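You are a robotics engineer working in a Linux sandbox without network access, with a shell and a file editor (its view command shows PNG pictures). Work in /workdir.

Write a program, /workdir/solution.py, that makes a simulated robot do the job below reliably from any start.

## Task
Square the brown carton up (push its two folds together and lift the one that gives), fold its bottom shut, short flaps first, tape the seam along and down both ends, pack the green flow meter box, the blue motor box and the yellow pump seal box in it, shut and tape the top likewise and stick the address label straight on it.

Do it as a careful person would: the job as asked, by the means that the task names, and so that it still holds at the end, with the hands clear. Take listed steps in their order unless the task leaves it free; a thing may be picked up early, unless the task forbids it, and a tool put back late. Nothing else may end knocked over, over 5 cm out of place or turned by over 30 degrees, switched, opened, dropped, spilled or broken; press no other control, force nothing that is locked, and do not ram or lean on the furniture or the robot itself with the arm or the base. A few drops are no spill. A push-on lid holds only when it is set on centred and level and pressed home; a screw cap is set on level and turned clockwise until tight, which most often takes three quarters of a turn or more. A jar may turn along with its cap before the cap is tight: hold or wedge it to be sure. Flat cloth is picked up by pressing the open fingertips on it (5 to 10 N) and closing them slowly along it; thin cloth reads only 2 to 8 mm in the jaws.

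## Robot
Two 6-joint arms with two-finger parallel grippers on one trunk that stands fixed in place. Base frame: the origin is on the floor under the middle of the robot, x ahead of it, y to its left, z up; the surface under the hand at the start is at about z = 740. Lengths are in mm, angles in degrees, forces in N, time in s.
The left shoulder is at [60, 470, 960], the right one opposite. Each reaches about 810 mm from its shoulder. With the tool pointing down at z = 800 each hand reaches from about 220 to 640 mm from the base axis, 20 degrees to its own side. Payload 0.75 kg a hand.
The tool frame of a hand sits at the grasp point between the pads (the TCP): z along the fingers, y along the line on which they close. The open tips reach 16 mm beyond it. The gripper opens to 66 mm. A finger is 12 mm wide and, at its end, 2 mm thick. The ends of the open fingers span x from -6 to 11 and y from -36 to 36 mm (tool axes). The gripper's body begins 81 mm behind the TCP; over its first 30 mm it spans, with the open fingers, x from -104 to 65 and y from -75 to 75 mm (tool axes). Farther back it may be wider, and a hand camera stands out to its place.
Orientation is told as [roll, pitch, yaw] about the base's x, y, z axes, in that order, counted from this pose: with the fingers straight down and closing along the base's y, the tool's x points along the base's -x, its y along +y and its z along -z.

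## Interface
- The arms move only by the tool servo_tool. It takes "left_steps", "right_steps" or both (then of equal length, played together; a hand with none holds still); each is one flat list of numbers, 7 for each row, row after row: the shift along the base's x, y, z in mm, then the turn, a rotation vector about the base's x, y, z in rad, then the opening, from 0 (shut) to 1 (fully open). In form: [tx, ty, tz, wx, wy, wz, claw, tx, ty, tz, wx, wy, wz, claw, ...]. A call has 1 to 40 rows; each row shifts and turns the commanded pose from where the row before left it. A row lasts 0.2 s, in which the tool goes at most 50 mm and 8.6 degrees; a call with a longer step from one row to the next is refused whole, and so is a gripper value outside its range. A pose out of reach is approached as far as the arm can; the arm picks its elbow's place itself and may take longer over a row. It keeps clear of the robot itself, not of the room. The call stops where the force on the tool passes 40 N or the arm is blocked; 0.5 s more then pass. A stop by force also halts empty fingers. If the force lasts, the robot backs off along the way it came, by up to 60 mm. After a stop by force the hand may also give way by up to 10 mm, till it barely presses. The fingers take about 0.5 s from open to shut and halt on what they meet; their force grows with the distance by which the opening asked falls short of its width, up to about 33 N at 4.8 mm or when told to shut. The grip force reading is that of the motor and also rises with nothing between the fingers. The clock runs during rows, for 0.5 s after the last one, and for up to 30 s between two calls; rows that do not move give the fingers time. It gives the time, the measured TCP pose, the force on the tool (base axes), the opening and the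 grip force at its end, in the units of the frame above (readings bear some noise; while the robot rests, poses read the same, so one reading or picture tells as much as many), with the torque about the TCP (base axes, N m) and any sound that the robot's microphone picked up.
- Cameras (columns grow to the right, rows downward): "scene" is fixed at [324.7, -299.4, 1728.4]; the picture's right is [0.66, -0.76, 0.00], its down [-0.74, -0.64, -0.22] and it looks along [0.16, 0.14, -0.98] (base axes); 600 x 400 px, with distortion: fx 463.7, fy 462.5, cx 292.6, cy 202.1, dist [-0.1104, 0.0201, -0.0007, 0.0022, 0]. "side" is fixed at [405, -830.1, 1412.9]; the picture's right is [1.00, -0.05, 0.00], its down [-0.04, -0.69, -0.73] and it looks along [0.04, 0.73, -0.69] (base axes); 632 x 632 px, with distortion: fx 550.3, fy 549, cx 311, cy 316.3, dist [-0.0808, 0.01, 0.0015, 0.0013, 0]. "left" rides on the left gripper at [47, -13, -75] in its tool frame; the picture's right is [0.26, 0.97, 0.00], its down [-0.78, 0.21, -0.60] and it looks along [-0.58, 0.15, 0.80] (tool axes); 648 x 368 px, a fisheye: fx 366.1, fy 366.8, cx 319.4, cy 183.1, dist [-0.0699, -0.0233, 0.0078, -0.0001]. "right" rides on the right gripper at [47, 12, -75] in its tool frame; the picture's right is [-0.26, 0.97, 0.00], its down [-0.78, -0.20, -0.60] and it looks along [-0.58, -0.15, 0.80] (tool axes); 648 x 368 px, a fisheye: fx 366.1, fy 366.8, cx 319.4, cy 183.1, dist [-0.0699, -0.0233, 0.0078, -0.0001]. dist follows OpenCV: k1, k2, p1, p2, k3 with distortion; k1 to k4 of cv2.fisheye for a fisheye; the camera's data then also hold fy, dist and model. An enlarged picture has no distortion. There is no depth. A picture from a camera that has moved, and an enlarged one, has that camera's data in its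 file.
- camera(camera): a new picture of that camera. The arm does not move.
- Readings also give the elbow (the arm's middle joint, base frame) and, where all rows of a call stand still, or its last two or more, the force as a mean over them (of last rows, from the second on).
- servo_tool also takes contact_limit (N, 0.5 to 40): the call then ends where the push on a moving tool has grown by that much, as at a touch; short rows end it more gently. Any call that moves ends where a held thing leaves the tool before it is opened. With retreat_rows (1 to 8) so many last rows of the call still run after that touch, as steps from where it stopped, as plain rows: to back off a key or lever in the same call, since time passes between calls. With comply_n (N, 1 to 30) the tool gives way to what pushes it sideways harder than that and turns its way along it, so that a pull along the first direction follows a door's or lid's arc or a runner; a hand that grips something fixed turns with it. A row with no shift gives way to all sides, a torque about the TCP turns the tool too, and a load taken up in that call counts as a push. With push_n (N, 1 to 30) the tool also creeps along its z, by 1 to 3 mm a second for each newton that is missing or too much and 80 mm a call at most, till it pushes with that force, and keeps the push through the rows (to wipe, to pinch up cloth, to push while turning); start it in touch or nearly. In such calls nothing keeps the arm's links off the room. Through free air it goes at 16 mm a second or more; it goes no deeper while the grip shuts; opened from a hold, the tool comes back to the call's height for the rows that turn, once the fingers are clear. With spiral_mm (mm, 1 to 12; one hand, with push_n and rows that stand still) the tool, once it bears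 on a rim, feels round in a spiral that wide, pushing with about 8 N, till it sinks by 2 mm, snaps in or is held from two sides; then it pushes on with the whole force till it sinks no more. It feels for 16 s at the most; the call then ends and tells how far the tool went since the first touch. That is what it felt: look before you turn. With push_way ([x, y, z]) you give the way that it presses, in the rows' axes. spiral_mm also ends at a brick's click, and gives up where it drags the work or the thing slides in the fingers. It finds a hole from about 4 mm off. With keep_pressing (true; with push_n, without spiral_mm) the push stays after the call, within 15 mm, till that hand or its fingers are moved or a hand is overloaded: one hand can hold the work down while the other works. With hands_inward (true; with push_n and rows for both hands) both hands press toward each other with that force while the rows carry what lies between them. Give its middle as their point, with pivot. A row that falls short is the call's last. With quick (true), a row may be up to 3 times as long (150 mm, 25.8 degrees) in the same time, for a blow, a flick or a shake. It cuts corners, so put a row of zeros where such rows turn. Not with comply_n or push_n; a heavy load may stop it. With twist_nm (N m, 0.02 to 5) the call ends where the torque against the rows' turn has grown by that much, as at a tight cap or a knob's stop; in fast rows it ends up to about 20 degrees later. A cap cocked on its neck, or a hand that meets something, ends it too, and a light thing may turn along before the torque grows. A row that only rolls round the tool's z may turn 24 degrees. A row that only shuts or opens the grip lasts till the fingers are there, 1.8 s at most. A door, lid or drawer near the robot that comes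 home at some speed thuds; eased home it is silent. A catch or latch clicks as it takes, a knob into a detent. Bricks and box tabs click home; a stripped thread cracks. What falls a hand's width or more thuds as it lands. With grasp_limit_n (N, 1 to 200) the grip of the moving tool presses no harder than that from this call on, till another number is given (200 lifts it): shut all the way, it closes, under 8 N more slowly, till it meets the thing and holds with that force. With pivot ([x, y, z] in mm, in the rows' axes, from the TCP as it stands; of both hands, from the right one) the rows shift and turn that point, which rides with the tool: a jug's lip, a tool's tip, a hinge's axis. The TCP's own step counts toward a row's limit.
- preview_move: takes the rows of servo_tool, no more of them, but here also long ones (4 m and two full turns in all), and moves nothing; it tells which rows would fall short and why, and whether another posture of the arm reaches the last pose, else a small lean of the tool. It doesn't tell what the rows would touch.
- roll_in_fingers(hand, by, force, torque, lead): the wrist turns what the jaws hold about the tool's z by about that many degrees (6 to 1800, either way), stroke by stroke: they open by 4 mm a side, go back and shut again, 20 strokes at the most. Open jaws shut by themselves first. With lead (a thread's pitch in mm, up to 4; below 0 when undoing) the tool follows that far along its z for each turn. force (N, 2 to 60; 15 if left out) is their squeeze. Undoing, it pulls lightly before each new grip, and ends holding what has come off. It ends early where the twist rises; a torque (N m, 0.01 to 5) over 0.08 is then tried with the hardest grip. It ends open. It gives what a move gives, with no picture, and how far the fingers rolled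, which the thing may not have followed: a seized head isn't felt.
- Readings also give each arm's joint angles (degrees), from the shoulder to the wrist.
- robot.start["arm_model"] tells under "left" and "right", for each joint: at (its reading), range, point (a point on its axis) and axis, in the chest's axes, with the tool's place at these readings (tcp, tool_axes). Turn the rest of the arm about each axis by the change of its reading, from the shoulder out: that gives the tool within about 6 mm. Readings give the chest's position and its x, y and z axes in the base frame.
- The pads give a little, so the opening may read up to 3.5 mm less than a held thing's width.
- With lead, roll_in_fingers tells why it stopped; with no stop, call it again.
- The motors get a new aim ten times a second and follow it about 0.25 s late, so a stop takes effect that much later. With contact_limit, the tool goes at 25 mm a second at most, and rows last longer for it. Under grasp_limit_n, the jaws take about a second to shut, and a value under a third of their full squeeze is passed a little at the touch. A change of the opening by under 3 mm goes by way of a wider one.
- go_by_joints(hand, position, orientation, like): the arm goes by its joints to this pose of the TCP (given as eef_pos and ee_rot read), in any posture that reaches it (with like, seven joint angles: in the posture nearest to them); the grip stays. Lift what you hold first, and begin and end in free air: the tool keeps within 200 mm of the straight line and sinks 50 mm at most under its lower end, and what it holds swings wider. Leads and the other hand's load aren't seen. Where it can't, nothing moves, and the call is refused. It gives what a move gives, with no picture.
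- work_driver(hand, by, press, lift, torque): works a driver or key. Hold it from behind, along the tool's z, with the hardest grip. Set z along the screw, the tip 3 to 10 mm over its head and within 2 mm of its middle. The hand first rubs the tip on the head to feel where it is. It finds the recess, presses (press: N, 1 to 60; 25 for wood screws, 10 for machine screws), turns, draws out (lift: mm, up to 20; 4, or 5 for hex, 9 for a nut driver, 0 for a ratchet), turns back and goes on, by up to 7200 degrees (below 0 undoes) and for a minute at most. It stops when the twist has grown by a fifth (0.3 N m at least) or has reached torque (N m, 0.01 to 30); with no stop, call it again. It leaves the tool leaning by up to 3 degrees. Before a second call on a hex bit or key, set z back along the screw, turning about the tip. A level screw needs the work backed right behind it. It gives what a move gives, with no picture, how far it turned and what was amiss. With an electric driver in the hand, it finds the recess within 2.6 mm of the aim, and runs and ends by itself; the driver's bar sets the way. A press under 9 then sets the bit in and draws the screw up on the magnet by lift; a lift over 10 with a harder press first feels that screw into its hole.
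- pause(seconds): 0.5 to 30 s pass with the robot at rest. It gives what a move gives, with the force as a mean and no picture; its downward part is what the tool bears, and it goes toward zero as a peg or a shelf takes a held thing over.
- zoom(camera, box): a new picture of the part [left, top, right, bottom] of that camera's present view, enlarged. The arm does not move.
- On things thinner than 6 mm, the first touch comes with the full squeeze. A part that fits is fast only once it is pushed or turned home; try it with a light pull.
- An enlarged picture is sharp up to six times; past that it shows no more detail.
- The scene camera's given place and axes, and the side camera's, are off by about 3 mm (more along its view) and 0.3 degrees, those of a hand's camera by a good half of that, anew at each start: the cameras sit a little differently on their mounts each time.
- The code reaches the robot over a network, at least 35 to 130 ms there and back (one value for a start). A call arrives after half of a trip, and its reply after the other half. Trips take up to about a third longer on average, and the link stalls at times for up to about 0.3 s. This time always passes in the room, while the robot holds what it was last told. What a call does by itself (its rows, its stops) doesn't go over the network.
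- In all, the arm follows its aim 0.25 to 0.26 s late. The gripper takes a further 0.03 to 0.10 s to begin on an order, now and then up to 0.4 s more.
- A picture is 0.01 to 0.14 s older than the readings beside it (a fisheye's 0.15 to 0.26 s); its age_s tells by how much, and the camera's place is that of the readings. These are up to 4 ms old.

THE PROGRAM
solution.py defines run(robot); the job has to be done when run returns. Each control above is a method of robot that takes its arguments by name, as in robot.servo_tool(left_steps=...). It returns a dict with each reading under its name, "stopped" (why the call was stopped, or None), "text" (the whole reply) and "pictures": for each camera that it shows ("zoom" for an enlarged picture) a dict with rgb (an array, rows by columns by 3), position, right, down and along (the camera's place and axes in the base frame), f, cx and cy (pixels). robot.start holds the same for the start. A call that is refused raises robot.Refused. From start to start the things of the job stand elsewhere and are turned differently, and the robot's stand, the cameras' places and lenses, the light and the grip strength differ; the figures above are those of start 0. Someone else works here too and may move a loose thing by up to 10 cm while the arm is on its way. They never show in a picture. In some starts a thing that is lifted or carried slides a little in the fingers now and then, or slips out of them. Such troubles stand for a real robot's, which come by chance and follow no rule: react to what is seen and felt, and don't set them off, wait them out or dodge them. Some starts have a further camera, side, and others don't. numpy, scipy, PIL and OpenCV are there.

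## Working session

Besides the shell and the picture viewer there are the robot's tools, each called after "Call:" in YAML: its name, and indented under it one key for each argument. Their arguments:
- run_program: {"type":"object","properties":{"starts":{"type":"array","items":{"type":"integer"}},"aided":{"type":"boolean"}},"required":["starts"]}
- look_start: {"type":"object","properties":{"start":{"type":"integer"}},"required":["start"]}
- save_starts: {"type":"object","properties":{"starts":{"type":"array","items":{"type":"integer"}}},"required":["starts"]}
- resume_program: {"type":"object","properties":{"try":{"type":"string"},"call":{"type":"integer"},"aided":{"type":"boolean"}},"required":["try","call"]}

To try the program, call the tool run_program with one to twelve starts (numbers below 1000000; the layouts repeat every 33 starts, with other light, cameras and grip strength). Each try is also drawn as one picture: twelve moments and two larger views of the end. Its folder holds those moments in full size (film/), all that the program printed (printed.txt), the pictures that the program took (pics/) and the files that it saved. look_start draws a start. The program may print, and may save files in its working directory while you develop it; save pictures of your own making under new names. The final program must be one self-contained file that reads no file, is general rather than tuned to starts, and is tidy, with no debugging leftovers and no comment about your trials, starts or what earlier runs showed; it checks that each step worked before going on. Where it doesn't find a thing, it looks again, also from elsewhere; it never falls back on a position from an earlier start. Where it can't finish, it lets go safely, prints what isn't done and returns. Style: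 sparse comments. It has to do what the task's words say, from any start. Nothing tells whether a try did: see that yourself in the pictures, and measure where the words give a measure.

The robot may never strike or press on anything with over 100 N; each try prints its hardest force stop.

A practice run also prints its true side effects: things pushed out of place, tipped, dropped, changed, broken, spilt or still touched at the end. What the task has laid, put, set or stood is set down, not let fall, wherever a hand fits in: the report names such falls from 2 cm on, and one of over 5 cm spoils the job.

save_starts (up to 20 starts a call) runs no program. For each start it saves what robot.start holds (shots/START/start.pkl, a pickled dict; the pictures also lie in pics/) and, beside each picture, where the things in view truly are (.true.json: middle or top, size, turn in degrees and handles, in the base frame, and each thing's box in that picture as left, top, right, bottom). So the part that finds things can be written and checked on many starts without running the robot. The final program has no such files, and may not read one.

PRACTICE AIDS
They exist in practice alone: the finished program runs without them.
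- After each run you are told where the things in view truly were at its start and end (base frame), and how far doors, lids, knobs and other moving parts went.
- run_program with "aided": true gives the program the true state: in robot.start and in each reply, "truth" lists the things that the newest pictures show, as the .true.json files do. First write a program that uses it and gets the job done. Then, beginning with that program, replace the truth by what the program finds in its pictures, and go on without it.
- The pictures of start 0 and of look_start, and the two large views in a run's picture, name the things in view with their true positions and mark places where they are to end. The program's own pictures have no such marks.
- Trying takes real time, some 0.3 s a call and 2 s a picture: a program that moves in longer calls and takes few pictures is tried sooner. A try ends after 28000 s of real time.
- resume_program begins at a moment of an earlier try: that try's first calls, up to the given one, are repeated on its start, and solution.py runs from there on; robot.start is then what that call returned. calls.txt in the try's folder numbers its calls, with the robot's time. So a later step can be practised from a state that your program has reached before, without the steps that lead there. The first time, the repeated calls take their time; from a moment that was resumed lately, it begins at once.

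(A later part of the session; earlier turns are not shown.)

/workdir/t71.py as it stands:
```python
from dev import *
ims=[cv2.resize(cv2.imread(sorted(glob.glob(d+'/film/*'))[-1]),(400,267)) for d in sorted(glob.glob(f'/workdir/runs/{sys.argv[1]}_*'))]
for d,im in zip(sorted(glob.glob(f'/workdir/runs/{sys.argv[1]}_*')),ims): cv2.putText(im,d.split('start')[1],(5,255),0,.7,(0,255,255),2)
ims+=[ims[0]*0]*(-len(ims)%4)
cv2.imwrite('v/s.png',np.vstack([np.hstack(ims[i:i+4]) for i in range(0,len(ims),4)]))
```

Call:
run_program:
  starts: [334,337,340,345,347,348,350,352,354,357,358,361]

```text
start 334: the program ran to its end; ended at 1012 s after 635 calls; force stops 0; side effects: none; picture: runs/097_start334/film.png
truly, at the start (base frame, mm): brown carton middle [456.0, -287.0, 742.0], turned -15.0 degrees; green flow meter box middle [508.0, 71.0, 759.0], turned 48.0 degrees; brown carton inside top [444.0, -330.0, 823.0], turned -15.0 degrees; blue motor box middle [325.0, -64.0, 760.0], turned -100.0 degrees; yellow pump seal box middle [478.0, -76.0, 754.0], turned 104.0 degrees; address label middle [617.0, -58.0, 815.0], turned -86.0 degrees; brown carton left bottom flap middle [409.0, -365.0, 748.0], turned to 0.0 degrees (shut 90.0, open 0.0); brown carton left wall middle [431.0, -281.0, 748.0], turned to 2.0 degrees (shut 90.0, open 0.0); brown carton front bottom flap middle [433.0, -375.0, 742.0], turned to 0.0 degrees (shut 90.0, open 0.0); brown carton left top flap middle [454.0, -196.0, 748.0], turned to 0.0 degrees (shut 90.0, open 0.0); brown carton front top flap middle [479.0, -199.0, 742.0], turned to 0.0 degrees (shut 90.0, open 0.0); label feeder middle [650.0, -56.0, 777.0], turned -86.0 degrees; brown carton back bottom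 flap middle [587.0, -416.0, 751.0], turned to 0.0 degrees (shut 90.0, open 0.0); brown carton back wall middle [610.0, -328.0, 751.0], turned to 178.0 degrees (shut 90.0, open 0.0); brown carton back top flap middle [633.0, -239.0, 751.0], turned to 0.0 degrees (shut 90.0, open 0.0)
truly, at the end (base frame, mm): brown carton middle [433.0, -74.0, 792.0], turned -36.0 degrees; address label middle [404.0, -112.0, 845.0], turned -127.0 degrees; red tape gun middle [498.0, -640.0, 769.0], turned 6.0 degrees
truly, parts that move: brown carton left bottom flap turns from 90 (shut) to 0 (open) degrees: 0 at the start, 0 to 140.2 on the way, 89.8 at the end; brown carton left wall turns from 90 (shut) to 0 (open) degrees: 2 at the start, 2 to 135 on the way, 90.4 at the end; brown carton front bottom flap turns from 90 (shut) to 0 (open) degrees: 0 at the start, -1.5 to 90.3 on the way, 90 at the end; brown carton left top flap turns from 90 (shut) to 0 (open) degrees: 0 at the start, 0 to 128.9 on the way, 90 at the end; brown carton front top flap turns from 90 (shut) to 0 (open) degrees: 0 at the start, -58.6 to 90.3 on the way, 90.3 at the end; brown carton back bottom flap turns from 90 (shut) to 0 (open) degrees: 0 at the start, -3.2 to 90.3 on the way, 90 at the end; brown carton back wall turns from 90 (shut) to 0 (open) degrees: 178 at the start, 45 to 178 on the way, 89.6 at the end; brown carton back top flap turns from 90 (shut) to 0 (open) degrees: 0 at the start, -58.4 to 90.3 on the way, 90.2 at the end

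start 337: the program ran to its end; ended at 906 s after 581 calls; force stops 0; side effects: none; picture: runs/097_start337/film.png
truly, at the start (base frame, mm): brown carton middle [436.0, -91.0, 742.0], turned -94.0 degrees; green flow meter box middle [415.0, 381.0, 759.0], turned -19.0 degrees; brown carton inside top [391.0, -88.0, 823.0], turned -94.0 degrees; blue motor box middle [327.0, 108.0, 760.0], turned 116.0 degrees; yellow pump seal box middle [454.0, 123.0, 754.0], turned 158.0 degrees; address label middle [560.0, 267.0, 815.0], turned -70.0 degrees; brown carton left bottom flap middle [351.0, -59.0, 748.0], turned to 0.0 degrees (shut 90.0, open 0.0); brown carton front bottom flap middle [345.0, -84.0, 742.0], turned to 0.0 degrees (shut 90.0, open 0.0); brown carton left wall middle [438.0, -66.0, 748.0], turned to 2.0 degrees (shut 90.0, open 0.0); brown carton back bottom flap middle [333.0, -243.0, 751.0], turned to 0.0 degrees (shut 90.0, open 0.0); label feeder middle [591.0, 279.0, 777.0], turned -70.0 degrees; brown carton back wall middle [424.0, -250.0, 751.0], turned to 178.0 degrees (shut 90.0, open 0.0); brown carton left top flap middle [525.0, -73.0, 748.0], turned to 0.0 degrees (shut 90.0, open 0.0); brown carton front top flap middle [527.0, -98.0, 742.0], turned to 0.0 degrees (shut 90.0, open 0.0); brown carton back top flap middle [515.0, -257.0, 751.0], turned to 0.0 degrees (shut 90.0, open 0.0); red tape gun middle [464.0, -438.0, 769.0], turned -5.0 degrees
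truly, at the end (base frame, mm): brown carton middle [429.0, -53.0, 792.0], turned -29.0 degrees; address label middle [410.0, -99.0, 845.0], turned -119.0 degrees; red tape gun middle [472.0, -438.0, 769.0], turned -9.0 degrees
truly, parts that move: brown carton left bottom flap turns from 90 (shut) to 0 (open) degrees: 0 at the start, 0 to 140.9 on the way, 89.7 at the end; brown carton front bottom flap turns from 90 (shut) to 0 (open) degrees: 0 at the start, 0 to 90.3 on the way, 90 at the end; brown carton left wall turns from 90 (shut) to 0 (open) degrees: 2 at the start, 2 to 135 on the way, 90.3 at the end; brown carton back bottom flap turns from 90 (shut) to 0 (open) degrees: 0 at the start, -3.1 to 90.3 on the way, 90 at the end; brown carton back wall turns from 90 (shut) to 0 (open) degrees: 178 at the start, 45 to 178 on the way, 89.7 at the end; brown carton left top flap turns from 90 (shut) to 0 (open) degrees: 0 at the start, 0 to 128.9 on the way, 90 at the end; brown carton front top flap turns from 90 (shut) to 0 (open) degrees: 0 at the start, -58 to 90.3 on the way, 90.3 at the end; brown carton back top flap turns from 90 (shut) to 0 (open) degrees: 0 at the start, -53.5 to 90.3 on the way, 90.1 at the end

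start 340: the program ran to its end; ended at 945 s after 600 calls; force stops 0; side effects: none; picture: runs/097_start340/film.png
truly, at the start (base frame, mm): green flow meter box middle [374.0, 102.0, 759.0], turned -159.0 degrees; brown carton inside top [451.0, -126.0, 823.0], turned -118.0 degrees; blue motor box middle [404.0, 195.0, 760.0], turned 21.0 degrees; yellow pump seal box middle [513.0, 39.0, 754.0], turned 66.0 degrees; address label middle [544.0, 183.0, 815.0], turned -105.0 degrees; brown carton back bottom flap middle [334.0, -245.0, 751.0], turned to 0.0 degrees (shut 90.0, open 0.0); brown carton front bottom flap middle [410.0, -104.0, 742.0], turned to 0.0 degrees (shut 90.0, open 0.0); brown carton left bottom flap middle [425.0, -84.0, 748.0], turned to 0.0 degrees (shut 90.0, open 0.0); brown carton right bottom flap middle [325.0, -269.0, 745.0], turned to -0.0 degrees (shut 90.0, open 0.0); brown carton back wall middle [414.0, -288.0, 751.0], turned to 178.0 degrees (shut 90.0, open 0.0); brown carton left wall middle [502.0, -125.0, 748.0], turned to 2.0 degrees (shut 90.0, open 0.0); label feeder middle [576.0, 174.0, 777.0], turned -105.0 degrees; brown carton back top flap middle [495.0, -331.0, 751.0], turned to 0.0 degrees (shut 90.0, open 0.0); brown carton left top flap middle [579.0, -167.0, 748.0], turned to 0.0 degrees (shut 90.0, open 0.0); brown carton front top flap middle [571.0, -191.0, 742.0], turned to 0.0 degrees (shut 90.0, open 0.0)
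truly, at the end (base frame, mm): brown carton middle [434.0, -61.0, 792.0], turned -34.0 degrees; address label middle [406.0, -105.0, 845.0], turned -124.0 degrees; red tape gun middle [445.0, -562.0, 769.0], turned -2.0 degrees
truly, parts that move: brown carton back bottom flap turns from 90 (shut) to 0 (open) degrees: 0 at the start, -2.4 to 90.3 on the way, 90 at the end; brown carton front bottom flap turns from 90 (shut) to 0 (open) degrees: 0 at the start, 0 to 90.3 on the way, 90 at the end; brown carton left bottom flap turns from 90 (shut) to 0 (open) degrees: 0 at the start, 0 to 141 on the way, 89.7 at the end; brown carton right bottom flap turns from 90 (shut) to 0 (open) degrees: -0 at the start, -0 to 140 on the way, 89.7 at the end; brown carton back wall turns from 90 (shut) to 0 (open) degrees: 178 at the start, 45 to 178 on the way, 89.5 at the end; brown carton left wall turns from 90 (shut) to 0 (open) degrees: 2 at the start, 2 to 135 on the way, 90.5 at the end; brown carton back top flap turns from 90 (shut) to 0 (open) degrees: 0 at the start, -56 to 90.3 on the way, 90.1 at the end; brown carton left top flap turns from 90 (shut) to 0 (open) degrees: 0 at the start, 0 to 129 on the way, 90 at the end

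start 345: the program ran to its end; ended at 979 s after 604 calls; force stops 0; side effects: none; picture: runs/097_start345/film.png
truly, at the start (base frame, mm): brown carton middle [363.0, -131.0, 742.0], turned -57.0 degrees; green flow meter box middle [354.0, 85.0, 759.0], turned 124.0 degrees; brown carton inside top [326.0, -155.0, 823.0], turned -57.0 degrees; blue motor box middle [422.0, 251.0, 760.0], turned 169.0 degrees; yellow pump seal box middle [480.0, 46.0, 754.0], turned -27.0 degrees; address label middle [615.0, 117.0, 815.0], turned -115.0 degrees; brown carton back bottom flap middle [375.0, -314.0, 751.0], turned to 0.0 degrees (shut 90.0, open 0.0); brown carton front bottom flap middle [287.0, -181.0, 742.0], turned to 0.0 degrees (shut 90.0, open 0.0); brown carton left bottom flap middle [276.0, -158.0, 748.0], turned to 0.0 degrees (shut 90.0, open 0.0); brown carton back wall middle [451.0, -264.0, 751.0], turned to 178.0 degrees (shut 90.0, open 0.0); brown carton left wall middle [349.0, -110.0, 748.0], turned to 2.0 degrees (shut 90.0, open 0.0); brown carton back top flap middle [527.0, -214.0, 751.0], turned to 0.0 degrees (shut 90.0, open 0.0); brown carton left top flap middle [422.0, -62.0, 748.0], turned to 0.0 degrees (shut 90.0, open 0.0); brown carton front top flap middle [439.0, -80.0, 742.0], turned to 0.0 degrees (shut 90.0, open 0.0); label feeder middle [645.0, 103.0, 777.0], turned -115.0 degrees; red tape gun middle [455.0, -532.0, 769.0], turned 19.0 degrees
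truly, at the end (base frame, mm): brown carton middle [429.0, -52.0, 792.0], turned -29.0 degrees; address label middle [406.0, -101.0, 845.0], turned -118.0 degrees; red tape gun middle [463.0, -531.0, 769.0], turned 17.0 degrees
truly, parts that move: brown carton back bottom flap turns from 90 (shut) to 0 (open) degrees: 0 at the start, -3.3 to 90.3 on the way, 90 at the end; brown carton front bottom flap turns from 90 (shut) to 0 (open) degrees: 0 at the start, 0 to 90.3 on the way, 90 at the end; brown carton left bottom flap turns from 90 (shut) to 0 (open) degrees: 0 at the start, 0 to 141.4 on the way, 89.7 at the end; brown carton back wall turns from 90 (shut) to 0 (open) degrees: 178 at the start, 45 to 178 on the way, 90.5 at the end; brown carton left wall turns from 90 (shut) to 0 (open) degrees: 2 at the start, 2 to 135 on the way, 89.5 at the end; brown carton back top flap turns from 90 (shut) to 0 (open) degrees: 0 at the start, -55.3 to 90.3 on the way, 90.1 at the end; brown carton left top flap turns from 90 (shut) to 0 (open) degrees: 0 at the start, 0 to 128.9 on the way, 90 at the end; brown carton front top flap turns from 90 (shut) to 0 (open) degrees: 0 at the start, -62.4 to 90.3 on the way, 90.3 at the end

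start 347: the program ran to its end; ended at 1124 s after 680 calls; force stops 0; side effects: none; picture: runs/097_start347/film.png
truly, at the start (base frame, mm): green flow meter box middle [545.0, 35.0, 759.0], turned -25.0 degrees; brown carton inside top [547.0, -197.0, 823.0], turned -138.0 degrees; blue motor box middle [398.0, 41.0, 760.0], turned -32.0 degrees; yellow pump seal box middle [352.0, 162.0, 754.0], turned 123.0 degrees; address label middle [493.0, 206.0, 815.0], turned -124.0 degrees; brown carton back bottom flap middle [397.0, -270.0, 751.0], turned to 0.0 degrees (shut 90.0, open 0.0); label feeder middle [521.0, 188.0, 777.0], turned -124.0 degrees; brown carton right bottom flap middle [381.0, -290.0, 745.0], turned to -0.0 degrees (shut 90.0, open 0.0); brown carton back wall middle [459.0, -338.0, 751.0], turned to 178.0 degrees (shut 90.0, open 0.0); brown carton right wall middle [440.0, -355.0, 745.0], turned to 2.0 degrees (shut 90.0, open 0.0); brown carton front bottom flap middle [515.0, -162.0, 742.0], turned to 0.0 degrees (shut 90.0, open 0.0); brown carton left bottom flap middle [536.0, -148.0, 748.0], turned to 0.0 degrees (shut 90.0, open 0.0); brown carton back top flap middle [521.0, -405.0, 751.0], turned to 0.0 degrees (shut 90.0, open 0.0); brown carton left wall middle [595.0, -213.0, 748.0], turned to 2.0 degrees (shut 90.0, open 0.0); brown carton right top flap middle [499.0, -419.0, 745.0], turned to -0.0 degrees (shut 90.0, open 0.0); brown carton front top flap middle [639.0, -297.0, 742.0], turned to 0.0 degrees (shut 90.0, open 0.0)
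truly, at the end (base frame, mm): brown carton middle [429.0, -58.0, 792.0], turned -30.0 degrees; address label middle [405.0, -106.0, 845.0], turned -123.0 degrees; red tape gun middle [509.0, -594.0, 769.0], turned -5.0 degrees; torn diaphragm middle [420.0, 860.0, 748.0], turned -90.0 degrees
truly, parts that move: brown carton back bottom flap turns from 90 (shut) to 0 (open) degrees: 0 at the start, -3.3 to 90.3 on the way, 90 at the end; brown carton right bottom flap turns from 90 (shut) to 0 (open) degrees: -0 at the start, -0 to 140.9 on the way, 89.8 at the end; brown carton back wall turns from 90 (shut) to 0 (open) degrees: 178 at the start, 45 to 178 on the way, 90.5 at the end; brown carton right wall turns from 90 (shut) to 0 (open) degrees: 2 at the start, 2 to 135 on the way, 89.5 at the end; brown carton front bottom flap turns from 90 (shut) to 0 (open) degrees: 0 at the start, 0 to 90.3 on the way, 90 at the end; brown carton left bottom flap turns from 90 (shut) to 0 (open) degrees: 0 at the start, 0 to 141.4 on the way, 89.7 at the end; brown carton back top flap turns from 90 (shut) to 0 (open) degrees: 0 at the start, -55.2 to 90.3 on the way, 90.1 at the end; brown carton left wall turns from 90 (shut) to 0 (open) degrees: 2 at the start, 2 to 135 on the way, 89.5 at the end

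start 348: the program ran to its end; ended at 1100 s after 649 calls; force stops 0; side effects: none; picture: runs/097_start348/film.png
truly, at the start (base frame, mm): brown carton middle [416.0, -243.0, 742.0], turned -11.0 degrees; green flow meter box middle [300.0, 142.0, 759.0], turned 100.0 degrees; brown carton inside top [407.0, -287.0, 823.0], turned -11.0 degrees; blue motor box middle [345.0, -1.0, 760.0], turned 77.0 degrees; yellow pump seal box middle [574.0, -47.0, 754.0], turned -103.0 degrees; address label middle [475.0, 156.0, 815.0], turned -112.0 degrees; brown carton left wall middle [391.0, -239.0, 748.0], turned to 2.0 degrees (shut 90.0, open 0.0); brown carton left top flap middle [408.0, -153.0, 748.0], turned to 0.0 degrees (shut 90.0, open 0.0); brown carton left bottom flap middle [374.0, -324.0, 748.0], turned to 0.0 degrees (shut 90.0, open 0.0); brown carton front top flap middle [434.0, -154.0, 742.0], turned to 0.0 degrees (shut 90.0, open 0.0); brown carton front bottom flap middle [398.0, -333.0, 742.0], turned to 0.0 degrees (shut 90.0, open 0.0); brown carton back wall middle [572.0, -275.0, 751.0], turned to 178.0 degrees (shut 90.0, open 0.0); brown carton back top flap middle [590.0, -185.0, 751.0], turned to 0.0 degrees (shut 90.0, open 0.0); brown carton back bottom flap middle [554.0, -365.0, 751.0], turned to 0.0 degrees (shut 90.0, open 0.0); brown carton right bottom flap middle [580.0, -366.0, 745.0], turned to -0.0 degrees (shut 90.0, open 0.0); label feeder middle [506.0, 144.0, 777.0], turned -112.0 degrees
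truly, at the end (base frame, mm): brown carton middle [433.0, -62.0, 792.0], turned -31.0 degrees; address label middle [409.0, -112.0, 845.0], turned -120.0 degrees; red tape gun middle [421.0, -577.0, 769.0], turned 15.0 degrees; torn diaphragm middle [320.0, 860.0, 748.0], turned -90.0 degrees
truly, parts that move: brown carton left wall turns from 90 (shut) to 0 (open) degrees: 2 at the start, 2 to 135 on the way, 89.7 at the end; brown carton left top flap turns from 90 (shut) to 0 (open) degrees: 0 at the start, 0 to 128.9 on the way, 90 at the end; brown carton left bottom flap turns from 90 (shut) to 0 (open) degrees: 0 at the start, 0 to 140.8 on the way, 89.7 at the end; brown carton front top flap turns from 90 (shut) to 0 (open) degrees: 0 at the start, -59.4 to 90.3 on the way, 90.3 at the end; brown carton front bottom flap turns from 90 (shut) to 0 (open) degrees: 0 at the start, -1.4 to 90.3 on the way, 90 at the end; brown carton back wall turns from 90 (shut) to 0 (open) degrees: 178 at the start, 45 to 178 on the way, 90.3 at the end; brown carton back top flap turns from 90 (shut) to 0 (open) degrees: 0 at the start, -56.9 to 90.3 on the way, 90.1 at the end; brown carton back bottom flap turns from 90 (shut) to 0 (open) degrees: 0 at the start, -3.1 to 90.3 on the way, 90 at the end

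start 350: the program ran to its end; ended at 1027 s after 610 calls; force stops 0; side effects: none; picture: runs/097_start350/film.png
truly, at the start (base frame, mm): brown carton middle [442.0, -60.0, 742.0], turned -100.0 degrees; green flow meter box middle [382.0, 138.0, 759.0], turned 157.0 degrees; brown carton inside top [398.0, -52.0, 823.0], turned -100.0 degrees; blue motor box middle [358.0, 354.0, 760.0], turned -173.0 degrees; yellow pump seal box middle [541.0, 172.0, 754.0], turned 107.0 degrees; address label middle [666.0, 226.0, 815.0], turned -96.0 degrees; brown carton back bottom flap middle [324.0, -201.0, 751.0], turned to 0.0 degrees (shut 90.0, open 0.0); brown carton front bottom flap middle [352.0, -44.0, 742.0], turned to 0.0 degrees (shut 90.0, open 0.0); brown carton left bottom flap middle [360.0, -20.0, 748.0], turned to 0.0 degrees (shut 90.0, open 0.0); brown carton back wall middle [414.0, -218.0, 751.0], turned to 178.0 degrees (shut 90.0, open 0.0); brown carton left wall middle [446.0, -36.0, 748.0], turned to 2.0 degrees (shut 90.0, open 0.0); brown carton right bottom flap middle [323.0, -227.0, 745.0], turned to -0.0 degrees (shut 90.0, open 0.0); brown carton left top flap middle [532.0, -51.0, 748.0], turned to 0.0 degrees (shut 90.0, open 0.0); brown carton back top flap middle [503.0, -234.0, 751.0], turned to 0.0 degrees (shut 90.0, open 0.0); brown carton front top flap middle [532.0, -76.0, 742.0], turned to 0.0 degrees (shut 90.0, open 0.0); label feeder middle [699.0, 223.0, 777.0], turned -96.0 degrees
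truly, at the end (base frame, mm): brown carton middle [443.0, -58.0, 792.0], turned -34.0 degrees; address label middle [415.0, -101.0, 845.0], turned -124.0 degrees; red tape gun middle [545.0, -488.0, 769.0], turned 4.0 degrees
truly, parts that move: brown carton back bottom flap turns from 90 (shut) to 0 (open) degrees: 0 at the start, -3 to 90.3 on the way, 90 at the end; brown carton front bottom flap turns from 90 (shut) to 0 (open) degrees: 0 at the start, 0 to 90.3 on the way, 90 at the end; brown carton left bottom flap turns from 90 (shut) to 0 (open) degrees: 0 at the start, 0 to 140.8 on the way, 89.7 at the end; brown carton back wall turns from 90 (shut) to 0 (open) degrees: 178 at the start, 45 to 178 on the way, 88.8 at the end; brown carton left wall turns from 90 (shut) to 0 (open) degrees: 2 at the start, 2 to 135 on the way, 91.2 at the end; brown carton right bottom flap turns from 90 (shut) to 0 (open) degrees: -0 at the start, -0 to 140.4 on the way, 89.7 at the end; brown carton left top flap turns from 90 (shut) to 0 (open) degrees: 0 at the start, 0 to 128.9 on the way, 90 at the end; brown carton back top flap turns from 90 (shut) to 0 (open) degrees: 0 at the start, -55.3 to 90.3 on the way, 90.1 at the end

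start 352: the program ran to its end; ended at 1033 s after 608 calls; force stops 0; side effects: none; picture: runs/097_start352/film.png
truly, at the start (base frame, mm): brown carton middle [418.0, -206.0, 742.0], turned -100.0 degrees; green flow meter box middle [411.0, 22.0, 759.0], turned 73.0 degrees; brown carton inside top [374.0, -199.0, 823.0], turned -100.0 degrees; blue motor box middle [305.0, -1.0, 760.0], turned -160.0 degrees; yellow pump seal box middle [542.0, -51.0, 754.0], turned 175.0 degrees; address label middle [543.0, 89.0, 815.0], turned -76.0 degrees; brown carton back top flap middle [481.0, -379.0, 751.0], turned to 0.0 degrees (shut 90.0, open 0.0); brown carton back wall middle [391.0, -364.0, 751.0], turned to 178.0 degrees (shut 90.0, open 0.0); brown carton back bottom flap middle [301.0, -349.0, 751.0], turned to 0.0 degrees (shut 90.0, open 0.0); label feeder middle [575.0, 97.0, 777.0], turned -76.0 degrees; brown carton front top flap middle [508.0, -222.0, 742.0], turned to 0.0 degrees (shut 90.0, open 0.0); brown carton left top flap middle [508.0, -196.0, 748.0], turned to 0.0 degrees (shut 90.0, open 0.0); brown carton left wall middle [422.0, -182.0, 748.0], turned to 2.0 degrees (shut 90.0, open 0.0); brown carton left bottom flap middle [336.0, -167.0, 748.0], turned to 0.0 degrees (shut 90.0, open 0.0); brown carton front bottom flap middle [328.0, -191.0, 742.0], turned to 0.0 degrees (shut 90.0, open 0.0); red tape gun middle [455.0, -660.0, 769.0], turned 7.0 degrees
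truly, at the end (base frame, mm): brown carton middle [422.0, -60.0, 792.0], turned -33.0 degrees; address label middle [398.0, -99.0, 845.0], turned -122.0 degrees; red tape gun middle [469.0, -659.0, 769.0], turned 5.0 degrees
truly, parts that move: brown carton back top flap turns from 90 (shut) to 0 (open) degrees: 0 at the start, -53.8 to 90.3 on the way, 90.2 at the end; brown carton back wall turns from 90 (shut) to 0 (open) degrees: 178 at the start, 45 to 178 on the way, 89.3 at the end; brown carton back bottom flap turns from 90 (shut) to 0 (open) degrees: 0 at the start, -2.4 to 90.3 on the way, 90 at the end; brown carton front top flap turns from 90 (shut) to 0 (open) degrees: 0 at the start, -58.7 to 90.3 on the way, 90.3 at the end; brown carton left top flap turns from 90 (shut) to 0 (open) degrees: 0 at the start, 0 to 129 on the way, 90 at the end; brown carton left wall turns from 90 (shut) to 0 (open) degrees: 2 at the start, 2 to 135 on the way, 90.7 at the end; brown carton left bottom flap turns from 90 (shut) to 0 (open) degrees: 0 at the start, 0 to 141 on the way, 89.8 at the end; brown carton front bottom flap turns from 90 (shut) to 0 (open) degrees: 0 at the start, -0.4 to 90.3 on the way, 90 at the end

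start 354: the program ran to its end; ended at 942 s after 567 calls; force stops 0; side effects: none; picture: runs/097_start354/film.png
truly, at the start (base frame, mm): brown carton middle [380.0, -180.0, 742.0], turned -90.0 degrees; green flow meter box middle [257.0, 166.0, 759.0], turned -153.0 degrees; brown carton inside top [335.0, -180.0, 823.0], turned -90.0 degrees; blue motor box middle [294.0, 71.0, 760.0], turned -159.0 degrees; yellow pump seal box middle [395.0, -20.0, 754.0], turned -178.0 degrees; address label middle [468.0, 110.0, 815.0], turned -90.0 degrees; brown carton back top flap middle [471.0, -340.0, 751.0], turned to 0.0 degrees (shut 90.0, open 0.0); brown carton back wall middle [380.0, -340.0, 751.0], turned to 178.0 degrees (shut 90.0, open 0.0); brown carton front top flap middle [471.0, -180.0, 742.0], turned to 0.0 degrees (shut 90.0, open 0.0); label feeder middle [501.0, 110.0, 777.0], turned -90.0 degrees; brown carton left top flap middle [467.0, -155.0, 748.0], turned to 0.0 degrees (shut 90.0, open 0.0); brown carton back bottom flap middle [289.0, -340.0, 751.0], turned to 0.0 degrees (shut 90.0, open 0.0); brown carton left wall middle [380.0, -155.0, 748.0], turned to 2.0 degrees (shut 90.0, open 0.0); brown carton front bottom flap middle [289.0, -180.0, 742.0], turned to 0.0 degrees (shut 90.0, open 0.0); brown carton left bottom flap middle [293.0, -155.0, 748.0], turned to 0.0 degrees (shut 90.0, open 0.0); carton leaflet middle [779.0, -260.0, 873.0], turned -90.0 degrees
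truly, at the end (base frame, mm): brown carton middle [452.0, -62.0, 792.0], turned -31.0 degrees; address label middle [427.0, -104.0, 845.0], turned -122.0 degrees; red tape gun middle [407.0, -615.0, 769.0], turned 7.0 degrees
truly, parts that move: brown carton back top flap turns from 90 (shut) to 0 (open) degrees: 0 at the start, -57.9 to 90.3 on the way, 90.1 at the end; brown carton back wall turns from 90 (shut) to 0 (open) degrees: 178 at the start, 45 to 178 on the way, 90.4 at the end; brown carton front top flap turns from 90 (shut) to 0 (open) degrees: 0 at the start, -58.1 to 90.3 on the way, 90.3 at the end; brown carton left top flap turns from 90 (shut) to 0 (open) degrees: 0 at the start, 0 to 128.9 on the way, 90 at the end; brown carton back bottom flap turns from 90 (shut) to 0 (open) degrees: 0 at the start, -3 to 90.3 on the way, 90 at the end; brown carton left wall turns from 90 (shut) to 0 (open) degrees: 2 at the start, 2 to 135 on the way, 89.6 at the end; brown carton front bottom flap turns from 90 (shut) to 0 (open) degrees: 0 at the start, -0.5 to 90.3 on the way, 90 at the end; brown carton left bottom flap turns from 90 (shut) to 0 (open) degrees: 0 at the start, 0 to 141 on the way, 89.7 at the end

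start 357: the program ran to its end; ended at 958 s after 587 calls; force stops 0; side effects: none; picture: runs/097_start357/film.png
truly, at the start (base frame, mm): brown carton middle [480.0, -80.0, 742.0], turned -90.0 degrees; green flow meter box middle [431.0, 215.0, 759.0], turned 76.0 degrees; brown carton inside top [435.0, -80.0, 823.0], turned -90.0 degrees; blue motor box middle [554.0, 81.0, 760.0], turned 123.0 degrees; yellow pump seal box middle [335.0, 253.0, 754.0], turned -42.0 degrees; address label middle [568.0, 210.0, 815.0], turned -90.0 degrees; brown carton left bottom flap middle [393.0, -55.0, 748.0], turned to 0.0 degrees (shut 90.0, open 0.0); brown carton front bottom flap middle [389.0, -80.0, 742.0], turned to 0.0 degrees (shut 90.0, open 0.0); brown carton left wall middle [480.0, -55.0, 748.0], turned to 2.0 degrees (shut 90.0, open 0.0); brown carton back bottom flap middle [389.0, -240.0, 751.0], turned to 0.0 degrees (shut 90.0, open 0.0); brown carton back wall middle [480.0, -240.0, 751.0], turned to 178.0 degrees (shut 90.0, open 0.0); brown carton left top flap middle [567.0, -55.0, 748.0], turned to 0.0 degrees (shut 90.0, open 0.0); label feeder middle [601.0, 210.0, 777.0], turned -90.0 degrees; brown carton front top flap middle [571.0, -80.0, 742.0], turned to 0.0 degrees (shut 90.0, open 0.0); brown carton back top flap middle [571.0, -240.0, 751.0], turned to 0.0 degrees (shut 90.0, open 0.0)
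truly, at the end (base frame, mm): brown carton middle [441.0, -66.0, 792.0], turned -33.0 degrees; address label middle [416.0, -110.0, 845.0], turned -124.0 degrees; red tape gun middle [503.0, -520.0, 769.0], turned 8.0 degrees
truly, parts that move: brown carton left bottom flap turns from 90 (shut) to 0 (open) degrees: 0 at the start, 0 to 140.4 on the way, 89.7 at the end; brown carton front bottom flap turns from 90 (shut) to 0 (open) degrees: 0 at the start, -1.5 to 90.3 on the way, 90 at the end; brown carton left wall turns from 90 (shut) to 0 (open) degrees: 2 at the start, 2 to 135 on the way, 90.2 at the end; brown carton back bottom flap turns from 90 (shut) to 0 (open) degrees: 0 at the start, -2.5 to 90.3 on the way, 90 at the end; brown carton back wall turns from 90 (shut) to 0 (open) degrees: 178 at the start, 45 to 178 on the way, 89.8 at the end; brown carton left top flap turns from 90 (shut) to 0 (open) degrees: 0 at the start, 0 to 128.9 on the way, 90 at the end; brown carton front top flap turns from 90 (shut) to 0 (open) degrees: 0 at the start, -60.8 to 90.3 on the way, 90.3 at the end; brown carton back top flap turns from 90 (shut) to 0 (open) degrees: 0 at the start, -53.5 to 90.3 on the way, 90.1 at the end

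start 358: the program ran to its end; ended at 936 s after 583 calls; force stops 0; side effects: none; picture: runs/097_start358/film.png
truly, at the start (base frame, mm): brown carton middle [424.0, -253.0, 742.0], turned -86.0 degrees; green flow meter box middle [329.0, 229.0, 759.0], turned -111.0 degrees; brown carton inside top [380.0, -256.0, 823.0], turned -86.0 degrees; blue motor box middle [481.0, 251.0, 760.0], turned 46.0 degrees; yellow pump seal box middle [381.0, -26.0, 754.0], turned 68.0 degrees; address label middle [590.0, 71.0, 815.0], turned -70.0 degrees; brown carton left bottom flap middle [335.0, -234.0, 748.0], turned to 0.0 degrees (shut 90.0, open 0.0); brown carton left wall middle [422.0, -228.0, 748.0], turned to 2.0 degrees (shut 90.0, open 0.0); brown carton front bottom flap middle [333.0, -259.0, 742.0], turned to 0.0 degrees (shut 90.0, open 0.0); brown carton left top flap middle [510.0, -222.0, 748.0], turned to 0.0 degrees (shut 90.0, open 0.0); brown carton front top flap middle [515.0, -247.0, 742.0], turned to 0.0 degrees (shut 90.0, open 0.0); brown carton back bottom flap middle [344.0, -419.0, 751.0], turned to 0.0 degrees (shut 90.0, open 0.0); brown carton back wall middle [435.0, -413.0, 751.0], turned to 178.0 degrees (shut 90.0, open 0.0); brown carton back top flap middle [527.0, -406.0, 751.0], turned to 0.0 degrees (shut 90.0, open 0.0); label feeder middle [621.0, 82.0, 777.0], turned -70.0 degrees
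truly, at the end (base frame, mm): brown carton middle [436.0, -61.0, 792.0], turned -29.0 degrees; address label middle [417.0, -104.0, 845.0], turned -121.0 degrees; red tape gun middle [519.0, -603.0, 769.0], turned 2.0 degrees
truly, parts that move: brown carton left bottom flap turns from 90 (shut) to 0 (open) degrees: 0 at the start, 0 to 140.6 on the way, 89.7 at the end; brown carton left wall turns from 90 (shut) to 0 (open) degrees: 2 at the start, 2 to 135 on the way, 89.7 at the end; brown carton front bottom flap turns from 90 (shut) to 0 (open) degrees: 0 at the start, -0.3 to 90.3 on the way, 90 at the end; brown carton left top flap turns from 90 (shut) to 0 (open) degrees: 0 at the start, 0 to 128.8 on the way, 90 at the end; brown carton front top flap turns from 90 (shut) to 0 (open) degrees: 0 at the start, -56.3 to 90.3 on the way, 90.2 at the end; brown carton back bottom flap turns from 90 (shut) to 0 (open) degrees: 0 at the start, -3.3 to 90.3 on the way, 90 at the end; brown carton back wall turns from 90 (shut) to 0 (open) degrees: 178 at the start, 45 to 178 on the way, 90.3 at the end; brown carton back top flap turns from 90 (shut) to 0 (open) degrees: 0 at the start, -60.7 to 90.3 on the way, 90.2 at the end

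start 361: the program ran to its end; ended at 950 s after 612 calls; force stops 0; side effects: none; picture: runs/097_start361/film.png
truly, at the start (base frame, mm): brown carton middle [445.0, -141.0, 742.0], turned -84.0 degrees; green flow meter box middle [311.0, 266.0, 759.0], turned -154.0 degrees; brown carton inside top [400.0, -146.0, 823.0], turned -84.0 degrees; blue motor box middle [448.0, 182.0, 760.0], turned 9.0 degrees; yellow pump seal box middle [467.0, 49.0, 754.0], turned -78.0 degrees; address label middle [572.0, 167.0, 815.0], turned -63.0 degrees; brown carton left bottom flap middle [355.0, -126.0, 748.0], turned to 0.0 degrees (shut 90.0, open 0.0); brown carton front bottom flap middle [354.0, -151.0, 742.0], turned to 0.0 degrees (shut 90.0, open 0.0); label feeder middle [602.0, 182.0, 777.0], turned -63.0 degrees; brown carton left wall middle [442.0, -116.0, 748.0], turned to 2.0 degrees (shut 90.0, open 0.0); brown carton back bottom flap middle [372.0, -310.0, 751.0], turned to 0.0 degrees (shut 90.0, open 0.0); brown carton left top flap middle [529.0, -107.0, 748.0], turned to 0.0 degrees (shut 90.0, open 0.0); brown carton right bottom flap middle [378.0, -335.0, 745.0], turned to -0.0 degrees (shut 90.0, open 0.0); brown carton front top flap middle [536.0, -131.0, 742.0], turned to 0.0 degrees (shut 90.0, open 0.0); brown carton back wall middle [462.0, -300.0, 751.0], turned to 178.0 degrees (shut 90.0, open 0.0)
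truly, at the end (base frame, mm): brown carton middle [433.0, -61.0, 792.0], turned -32.0 degrees; address label middle [411.0, -109.0, 845.0], turned -122.0 degrees; red tape gun middle [475.0, -535.0, 769.0], turned 23.0 degrees; torn diaphragm middle [370.0, 910.0, 748.0], turned -90.0 degrees
truly, parts that move: brown carton left bottom flap turns from 90 (shut) to 0 (open) degrees: 0 at the start, 0 to 141.4 on the way, 89.7 at the end; brown carton front bottom flap turns from 90 (shut) to 0 (open) degrees: 0 at the start, -1.1 to 90.3 on the way, 90 at the end; brown carton left wall turns from 90 (shut) to 0 (open) degrees: 2 at the start, 2 to 135 on the way, 90.3 at the end; brown carton back bottom flap turns from 90 (shut) to 0 (open) degrees: 0 at the start, -3.5 to 90.3 on the way, 90 at the end; brown carton left top flap turns from 90 (shut) to 0 (open) degrees: 0 at the start, 0 to 129 on the way, 90 at the end; brown carton right bottom flap turns from 90 (shut) to 0 (open) degrees: -0 at the start, -0 to 140.7 on the way, 89.7 at the end; brown carton front top flap turns from 90 (shut) to 0 (open) degrees: 0 at the start, -55.9 to 90.3 on the way, 90.3 at the end; brown carton back wall turns from 90 (shut) to 0 (open) degrees: 178 at the start, 45 to 178 on the way, 89.7 at the end
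```

```bash
cd /workdir; wc -c runs/097_*/printed.txt | tail -13; ./py t71.py 097; ls runs/097_start334 runs/097_start334/film; ls runs/097_start334/pics | tail -12; head -5 runs/097_start334/calls.txt | cut -c1-250; grep -il "left the tool" runs/097_*/calls.txt; cat t41.py
```

```text
0 runs/097_start334/printed.txt
0 runs/097_start337/printed.txt
0 runs/097_start340/printed.txt
0 runs/097_start345/printed.txt
0 runs/097_start347/printed.txt
0 runs/097_start348/printed.txt
0 runs/097_start350/printed.txt
0 runs/097_start352/printed.txt
0 runs/097_start354/printed.txt
0 runs/097_start357/printed.txt
0 runs/097_start358/printed.txt
0 runs/097_start361/printed.txt
0 total
runs/097_start334:
calls.txt
film
film.png
pics
printed.txt
solution.py

runs/097_start334/film:
00_0s.png
01_133s.png
02_294s.png
03_519s.png
04_559s.png
05_662s.png
06_731s.png
07_781s.png
08_834s.png
09_940s.png
10_957s.png
11_1012s.png
631_scene.json
631_scene.png
632_side.json
632_side.png
645_scene.json
645_scene.png
646_side.json
646_side.png
647_scene.json
647_scene.png
648_side.json
648_side.png
1 4.5 s servo_tool
2 4.5 s camera
3 4.8 s camera
4 5.1 s camera
5 5.3 s camera
from dev import *
# rectified far wall | top | near wall, from the last fixed views of each run
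rows=[]
for d in sorted(glob.glob(f'/workdir/runs/{sys.argv[1]}_start*')):
    run=os.path.basename(d); L=open(d+'/log.txt').read()
    n=int(re.search(r'MARK %s (\d+)'%(sys.argv[2] if len(sys.argv)>2 else 'tape2'),L)[1])
    V,T=views_of(run,n-2,n+0); V=[v for v in V if v.name in('scene','side')]
    C=V[-1].est['carton']; k=1.6
    def rect(P,normal):
        best=max(V,key=lambda v:unit(v.pose.p-P[P.shape[0]//2,P.shape[1]//2])@normal)
        c=unit(best.pose.p-P[P.shape[0]//2,P.shape[1]//2])@normal
        uv=best.project(P).astype(np.float32); im=cv2.remap(best.data['rgb'][:,:,::-1].copy(),uv[...,0],uv[...,1],cv2.INTER_CUBIC)
        return im if c>.08 else im*0
    vs=np.arange(-45,45,1/k)[:,None,None]; zs=np.arange(0,110,1/k)[None,:,None]; us=np.arange(-END,END,1/k)[None,:,None]
    far=rect(C(END,0,TOP)+C.v*vs-Z*zs,C.u); near=rect(C(-END,0,TOP)+C.v*vs-Z*zs[:,::-1],-C.u); top=rect(C(0,0,TOP)+C.v*vs+C.u*us,Z)
    im=np.hstack([near,top,far]); R=re.findall(r'rips (.*)',L)
    cv2.putText(im,run[9:]+' '+''.join(R[-3:]).replace(' ',''),(180,14),0,.45,(255,255,255),1); rows.append(im[:,:690])
h=(len(rows)+1)//2; rows+= [rows[0]*0]*(2*h-len(rows))
cv2.imwrite('v/s.png',np.hstack([np.vstack(rows[:h]),np.vstack(rows[h:])]))
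```

View /workdir/v/s.png

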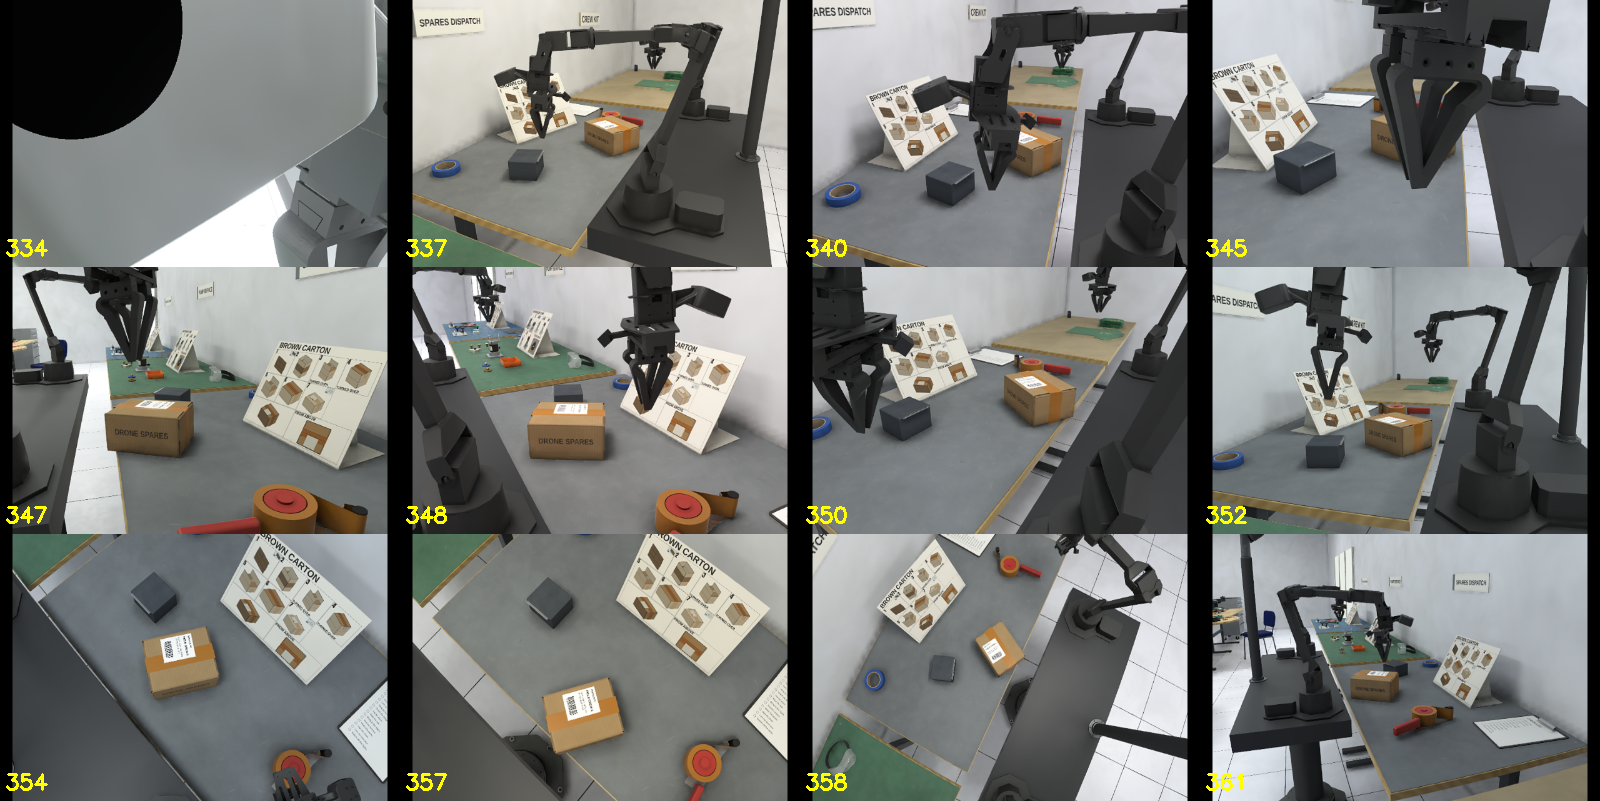

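```bash
cd /workdir; cmp solution.py main_097.py && echo same; wc -l solution.py; ls runs | grep 097; ls runs/097_start334 runs/097_start334/film; ls runs/097_start334/pics | tail -20; ls runs/097_start345/pics | tail -20
```

```text
same
2355 solution.py
097_start334
097_start337
097_start340
097_start345
097_start347
097_start348
097_start350
097_start352
097_start354
097_start357
097_start358
097_start361
runs/097_start334:
calls.txt
film
film.png
pics
printed.txt
solution.py

runs/097_start334/film:
00_0s.png
01_133s.png
02_294s.png
03_519s.png
04_559s.png
05_662s.png
06_731s.png
07_781s.png
08_834s.png
09_940s.png
10_957s.png
11_1012s.png
626_scene.json
626_scene.png
627_side.json
627_side.png
628_scene.json
628_scene.png
629_side.json
629_side.png
631_scene.json
631_scene.png
632_side.json
632_side.png
645_scene.json
645_scene.png
646_side.json
646_side.png
647_scene.json
647_scene.png
648_side.json
648_side.png
594_scene.json
594_scene.png
595_side.json
595_side.png
596_scene.json
596_scene.png
597_side.json
597_side.png
599_scene.json
599_scene.png
600_side.json
600_side.png
612_scene.json
612_scene.png
613_side.json
613_side.png
614_scene.json
614_scene.png
615_side.json
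615_side.png
```

```bash
cd /workdir; cat py; cat t71.py; cat t41.py; ls runs | tail -30
```

```text
#!/bin/bash
PYTHONPATH=/workdir:$PYTHONPATH exec python3 "$@"
from dev import *
ims=[cv2.resize(cv2.imread(sorted(glob.glob(d+'/film/*'))[-1]),(400,267)) for d in sorted(glob.glob(f'/workdir/runs/{sys.argv[1]}_*'))]
for d,im in zip(sorted(glob.glob(f'/workdir/runs/{sys.argv[1]}_*')),ims): cv2.putText(im,d.split('start')[1],(5,255),0,.7,(0,255,255),2)
ims+=[ims[0]*0]*(-len(ims)%4)
cv2.imwrite('v/s.png',np.vstack([np.hstack(ims[i:i+4]) for i in range(0,len(ims),4)]))
from dev import *
# rectified far wall | top | near wall, from the last fixed views of each run
rows=[]
for d in sorted(glob.glob(f'/workdir/runs/{sys.argv[1]}_start*')):
    run=os.path.basename(d); L=open(d+'/log.txt').read()
    n=int(re.search(r'MARK %s (\d+)'%(sys.argv[2] if len(sys.argv)>2 else 'tape2'),L)[1])
    V,T=views_of(run,n-2,n+0); V=[v for v in V if v.name in('scene','side')]
    C=V[-1].est['carton']; k=1.6
    def rect(P,normal):
        best=max(V,key=lambda v:unit(v.pose.p-P[P.shape[0]//2,P.shape[1]//2])@normal)
        c=unit(best.pose.p-P[P.shape[0]//2,P.shape[1]//2])@normal
        uv=best.project(P).astype(np.float32); im=cv2.remap(best.data['rgb'][:,:,::-1].copy(),uv[...,0],uv[...,1],cv2.INTER_CUBIC)
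        return im if c>.08 else im*0
    vs=np.arange(-45,45,1/k)[:,None,None]; zs=np.arange(0,110,1/k)[None,:,None]; us=np.arange(-END,END,1/k)[None,:,None]
    far=rect(C(END,0,TOP)+C.v*vs-Z*zs,C.u); near=rect(C(-END,0,TOP)+C.v*vs-Z*zs[:,::-1],-C.u); top=rect(C(0,0,TOP)+C.v*vs+C.u*us,Z)
    im=np.hstack([near,top,far]); R=re.findall(r'rips (.*)',L)
    cv2.putText(im,run[9:]+' '+''.join(R[-3:]).replace(' ',''),(180,14),0,.45,(255,255,255),1); rows.append(im[:,:690])
h=(len(rows)+1)//2; rows+= [rows[0]*0]*(2*h-len(rows))
cv2.imwrite('v/s.png',np.hstack([np.vstack(rows[:h]),np.vstack(rows[h:])]))
095_start264
095_start267
095_start269
095_start270
095_start272
095_start277
096_start269
096_start270
096_start277
096_start283
096_start285
096_start290
096_start293
096_start296
096_start297
096_start300
096_start309
096_start311
097_start334
097_start337
097_start340
097_start345
097_start347
097_start348
097_start350
097_start352
097_start354
097_start357
097_start358
097_start361
```

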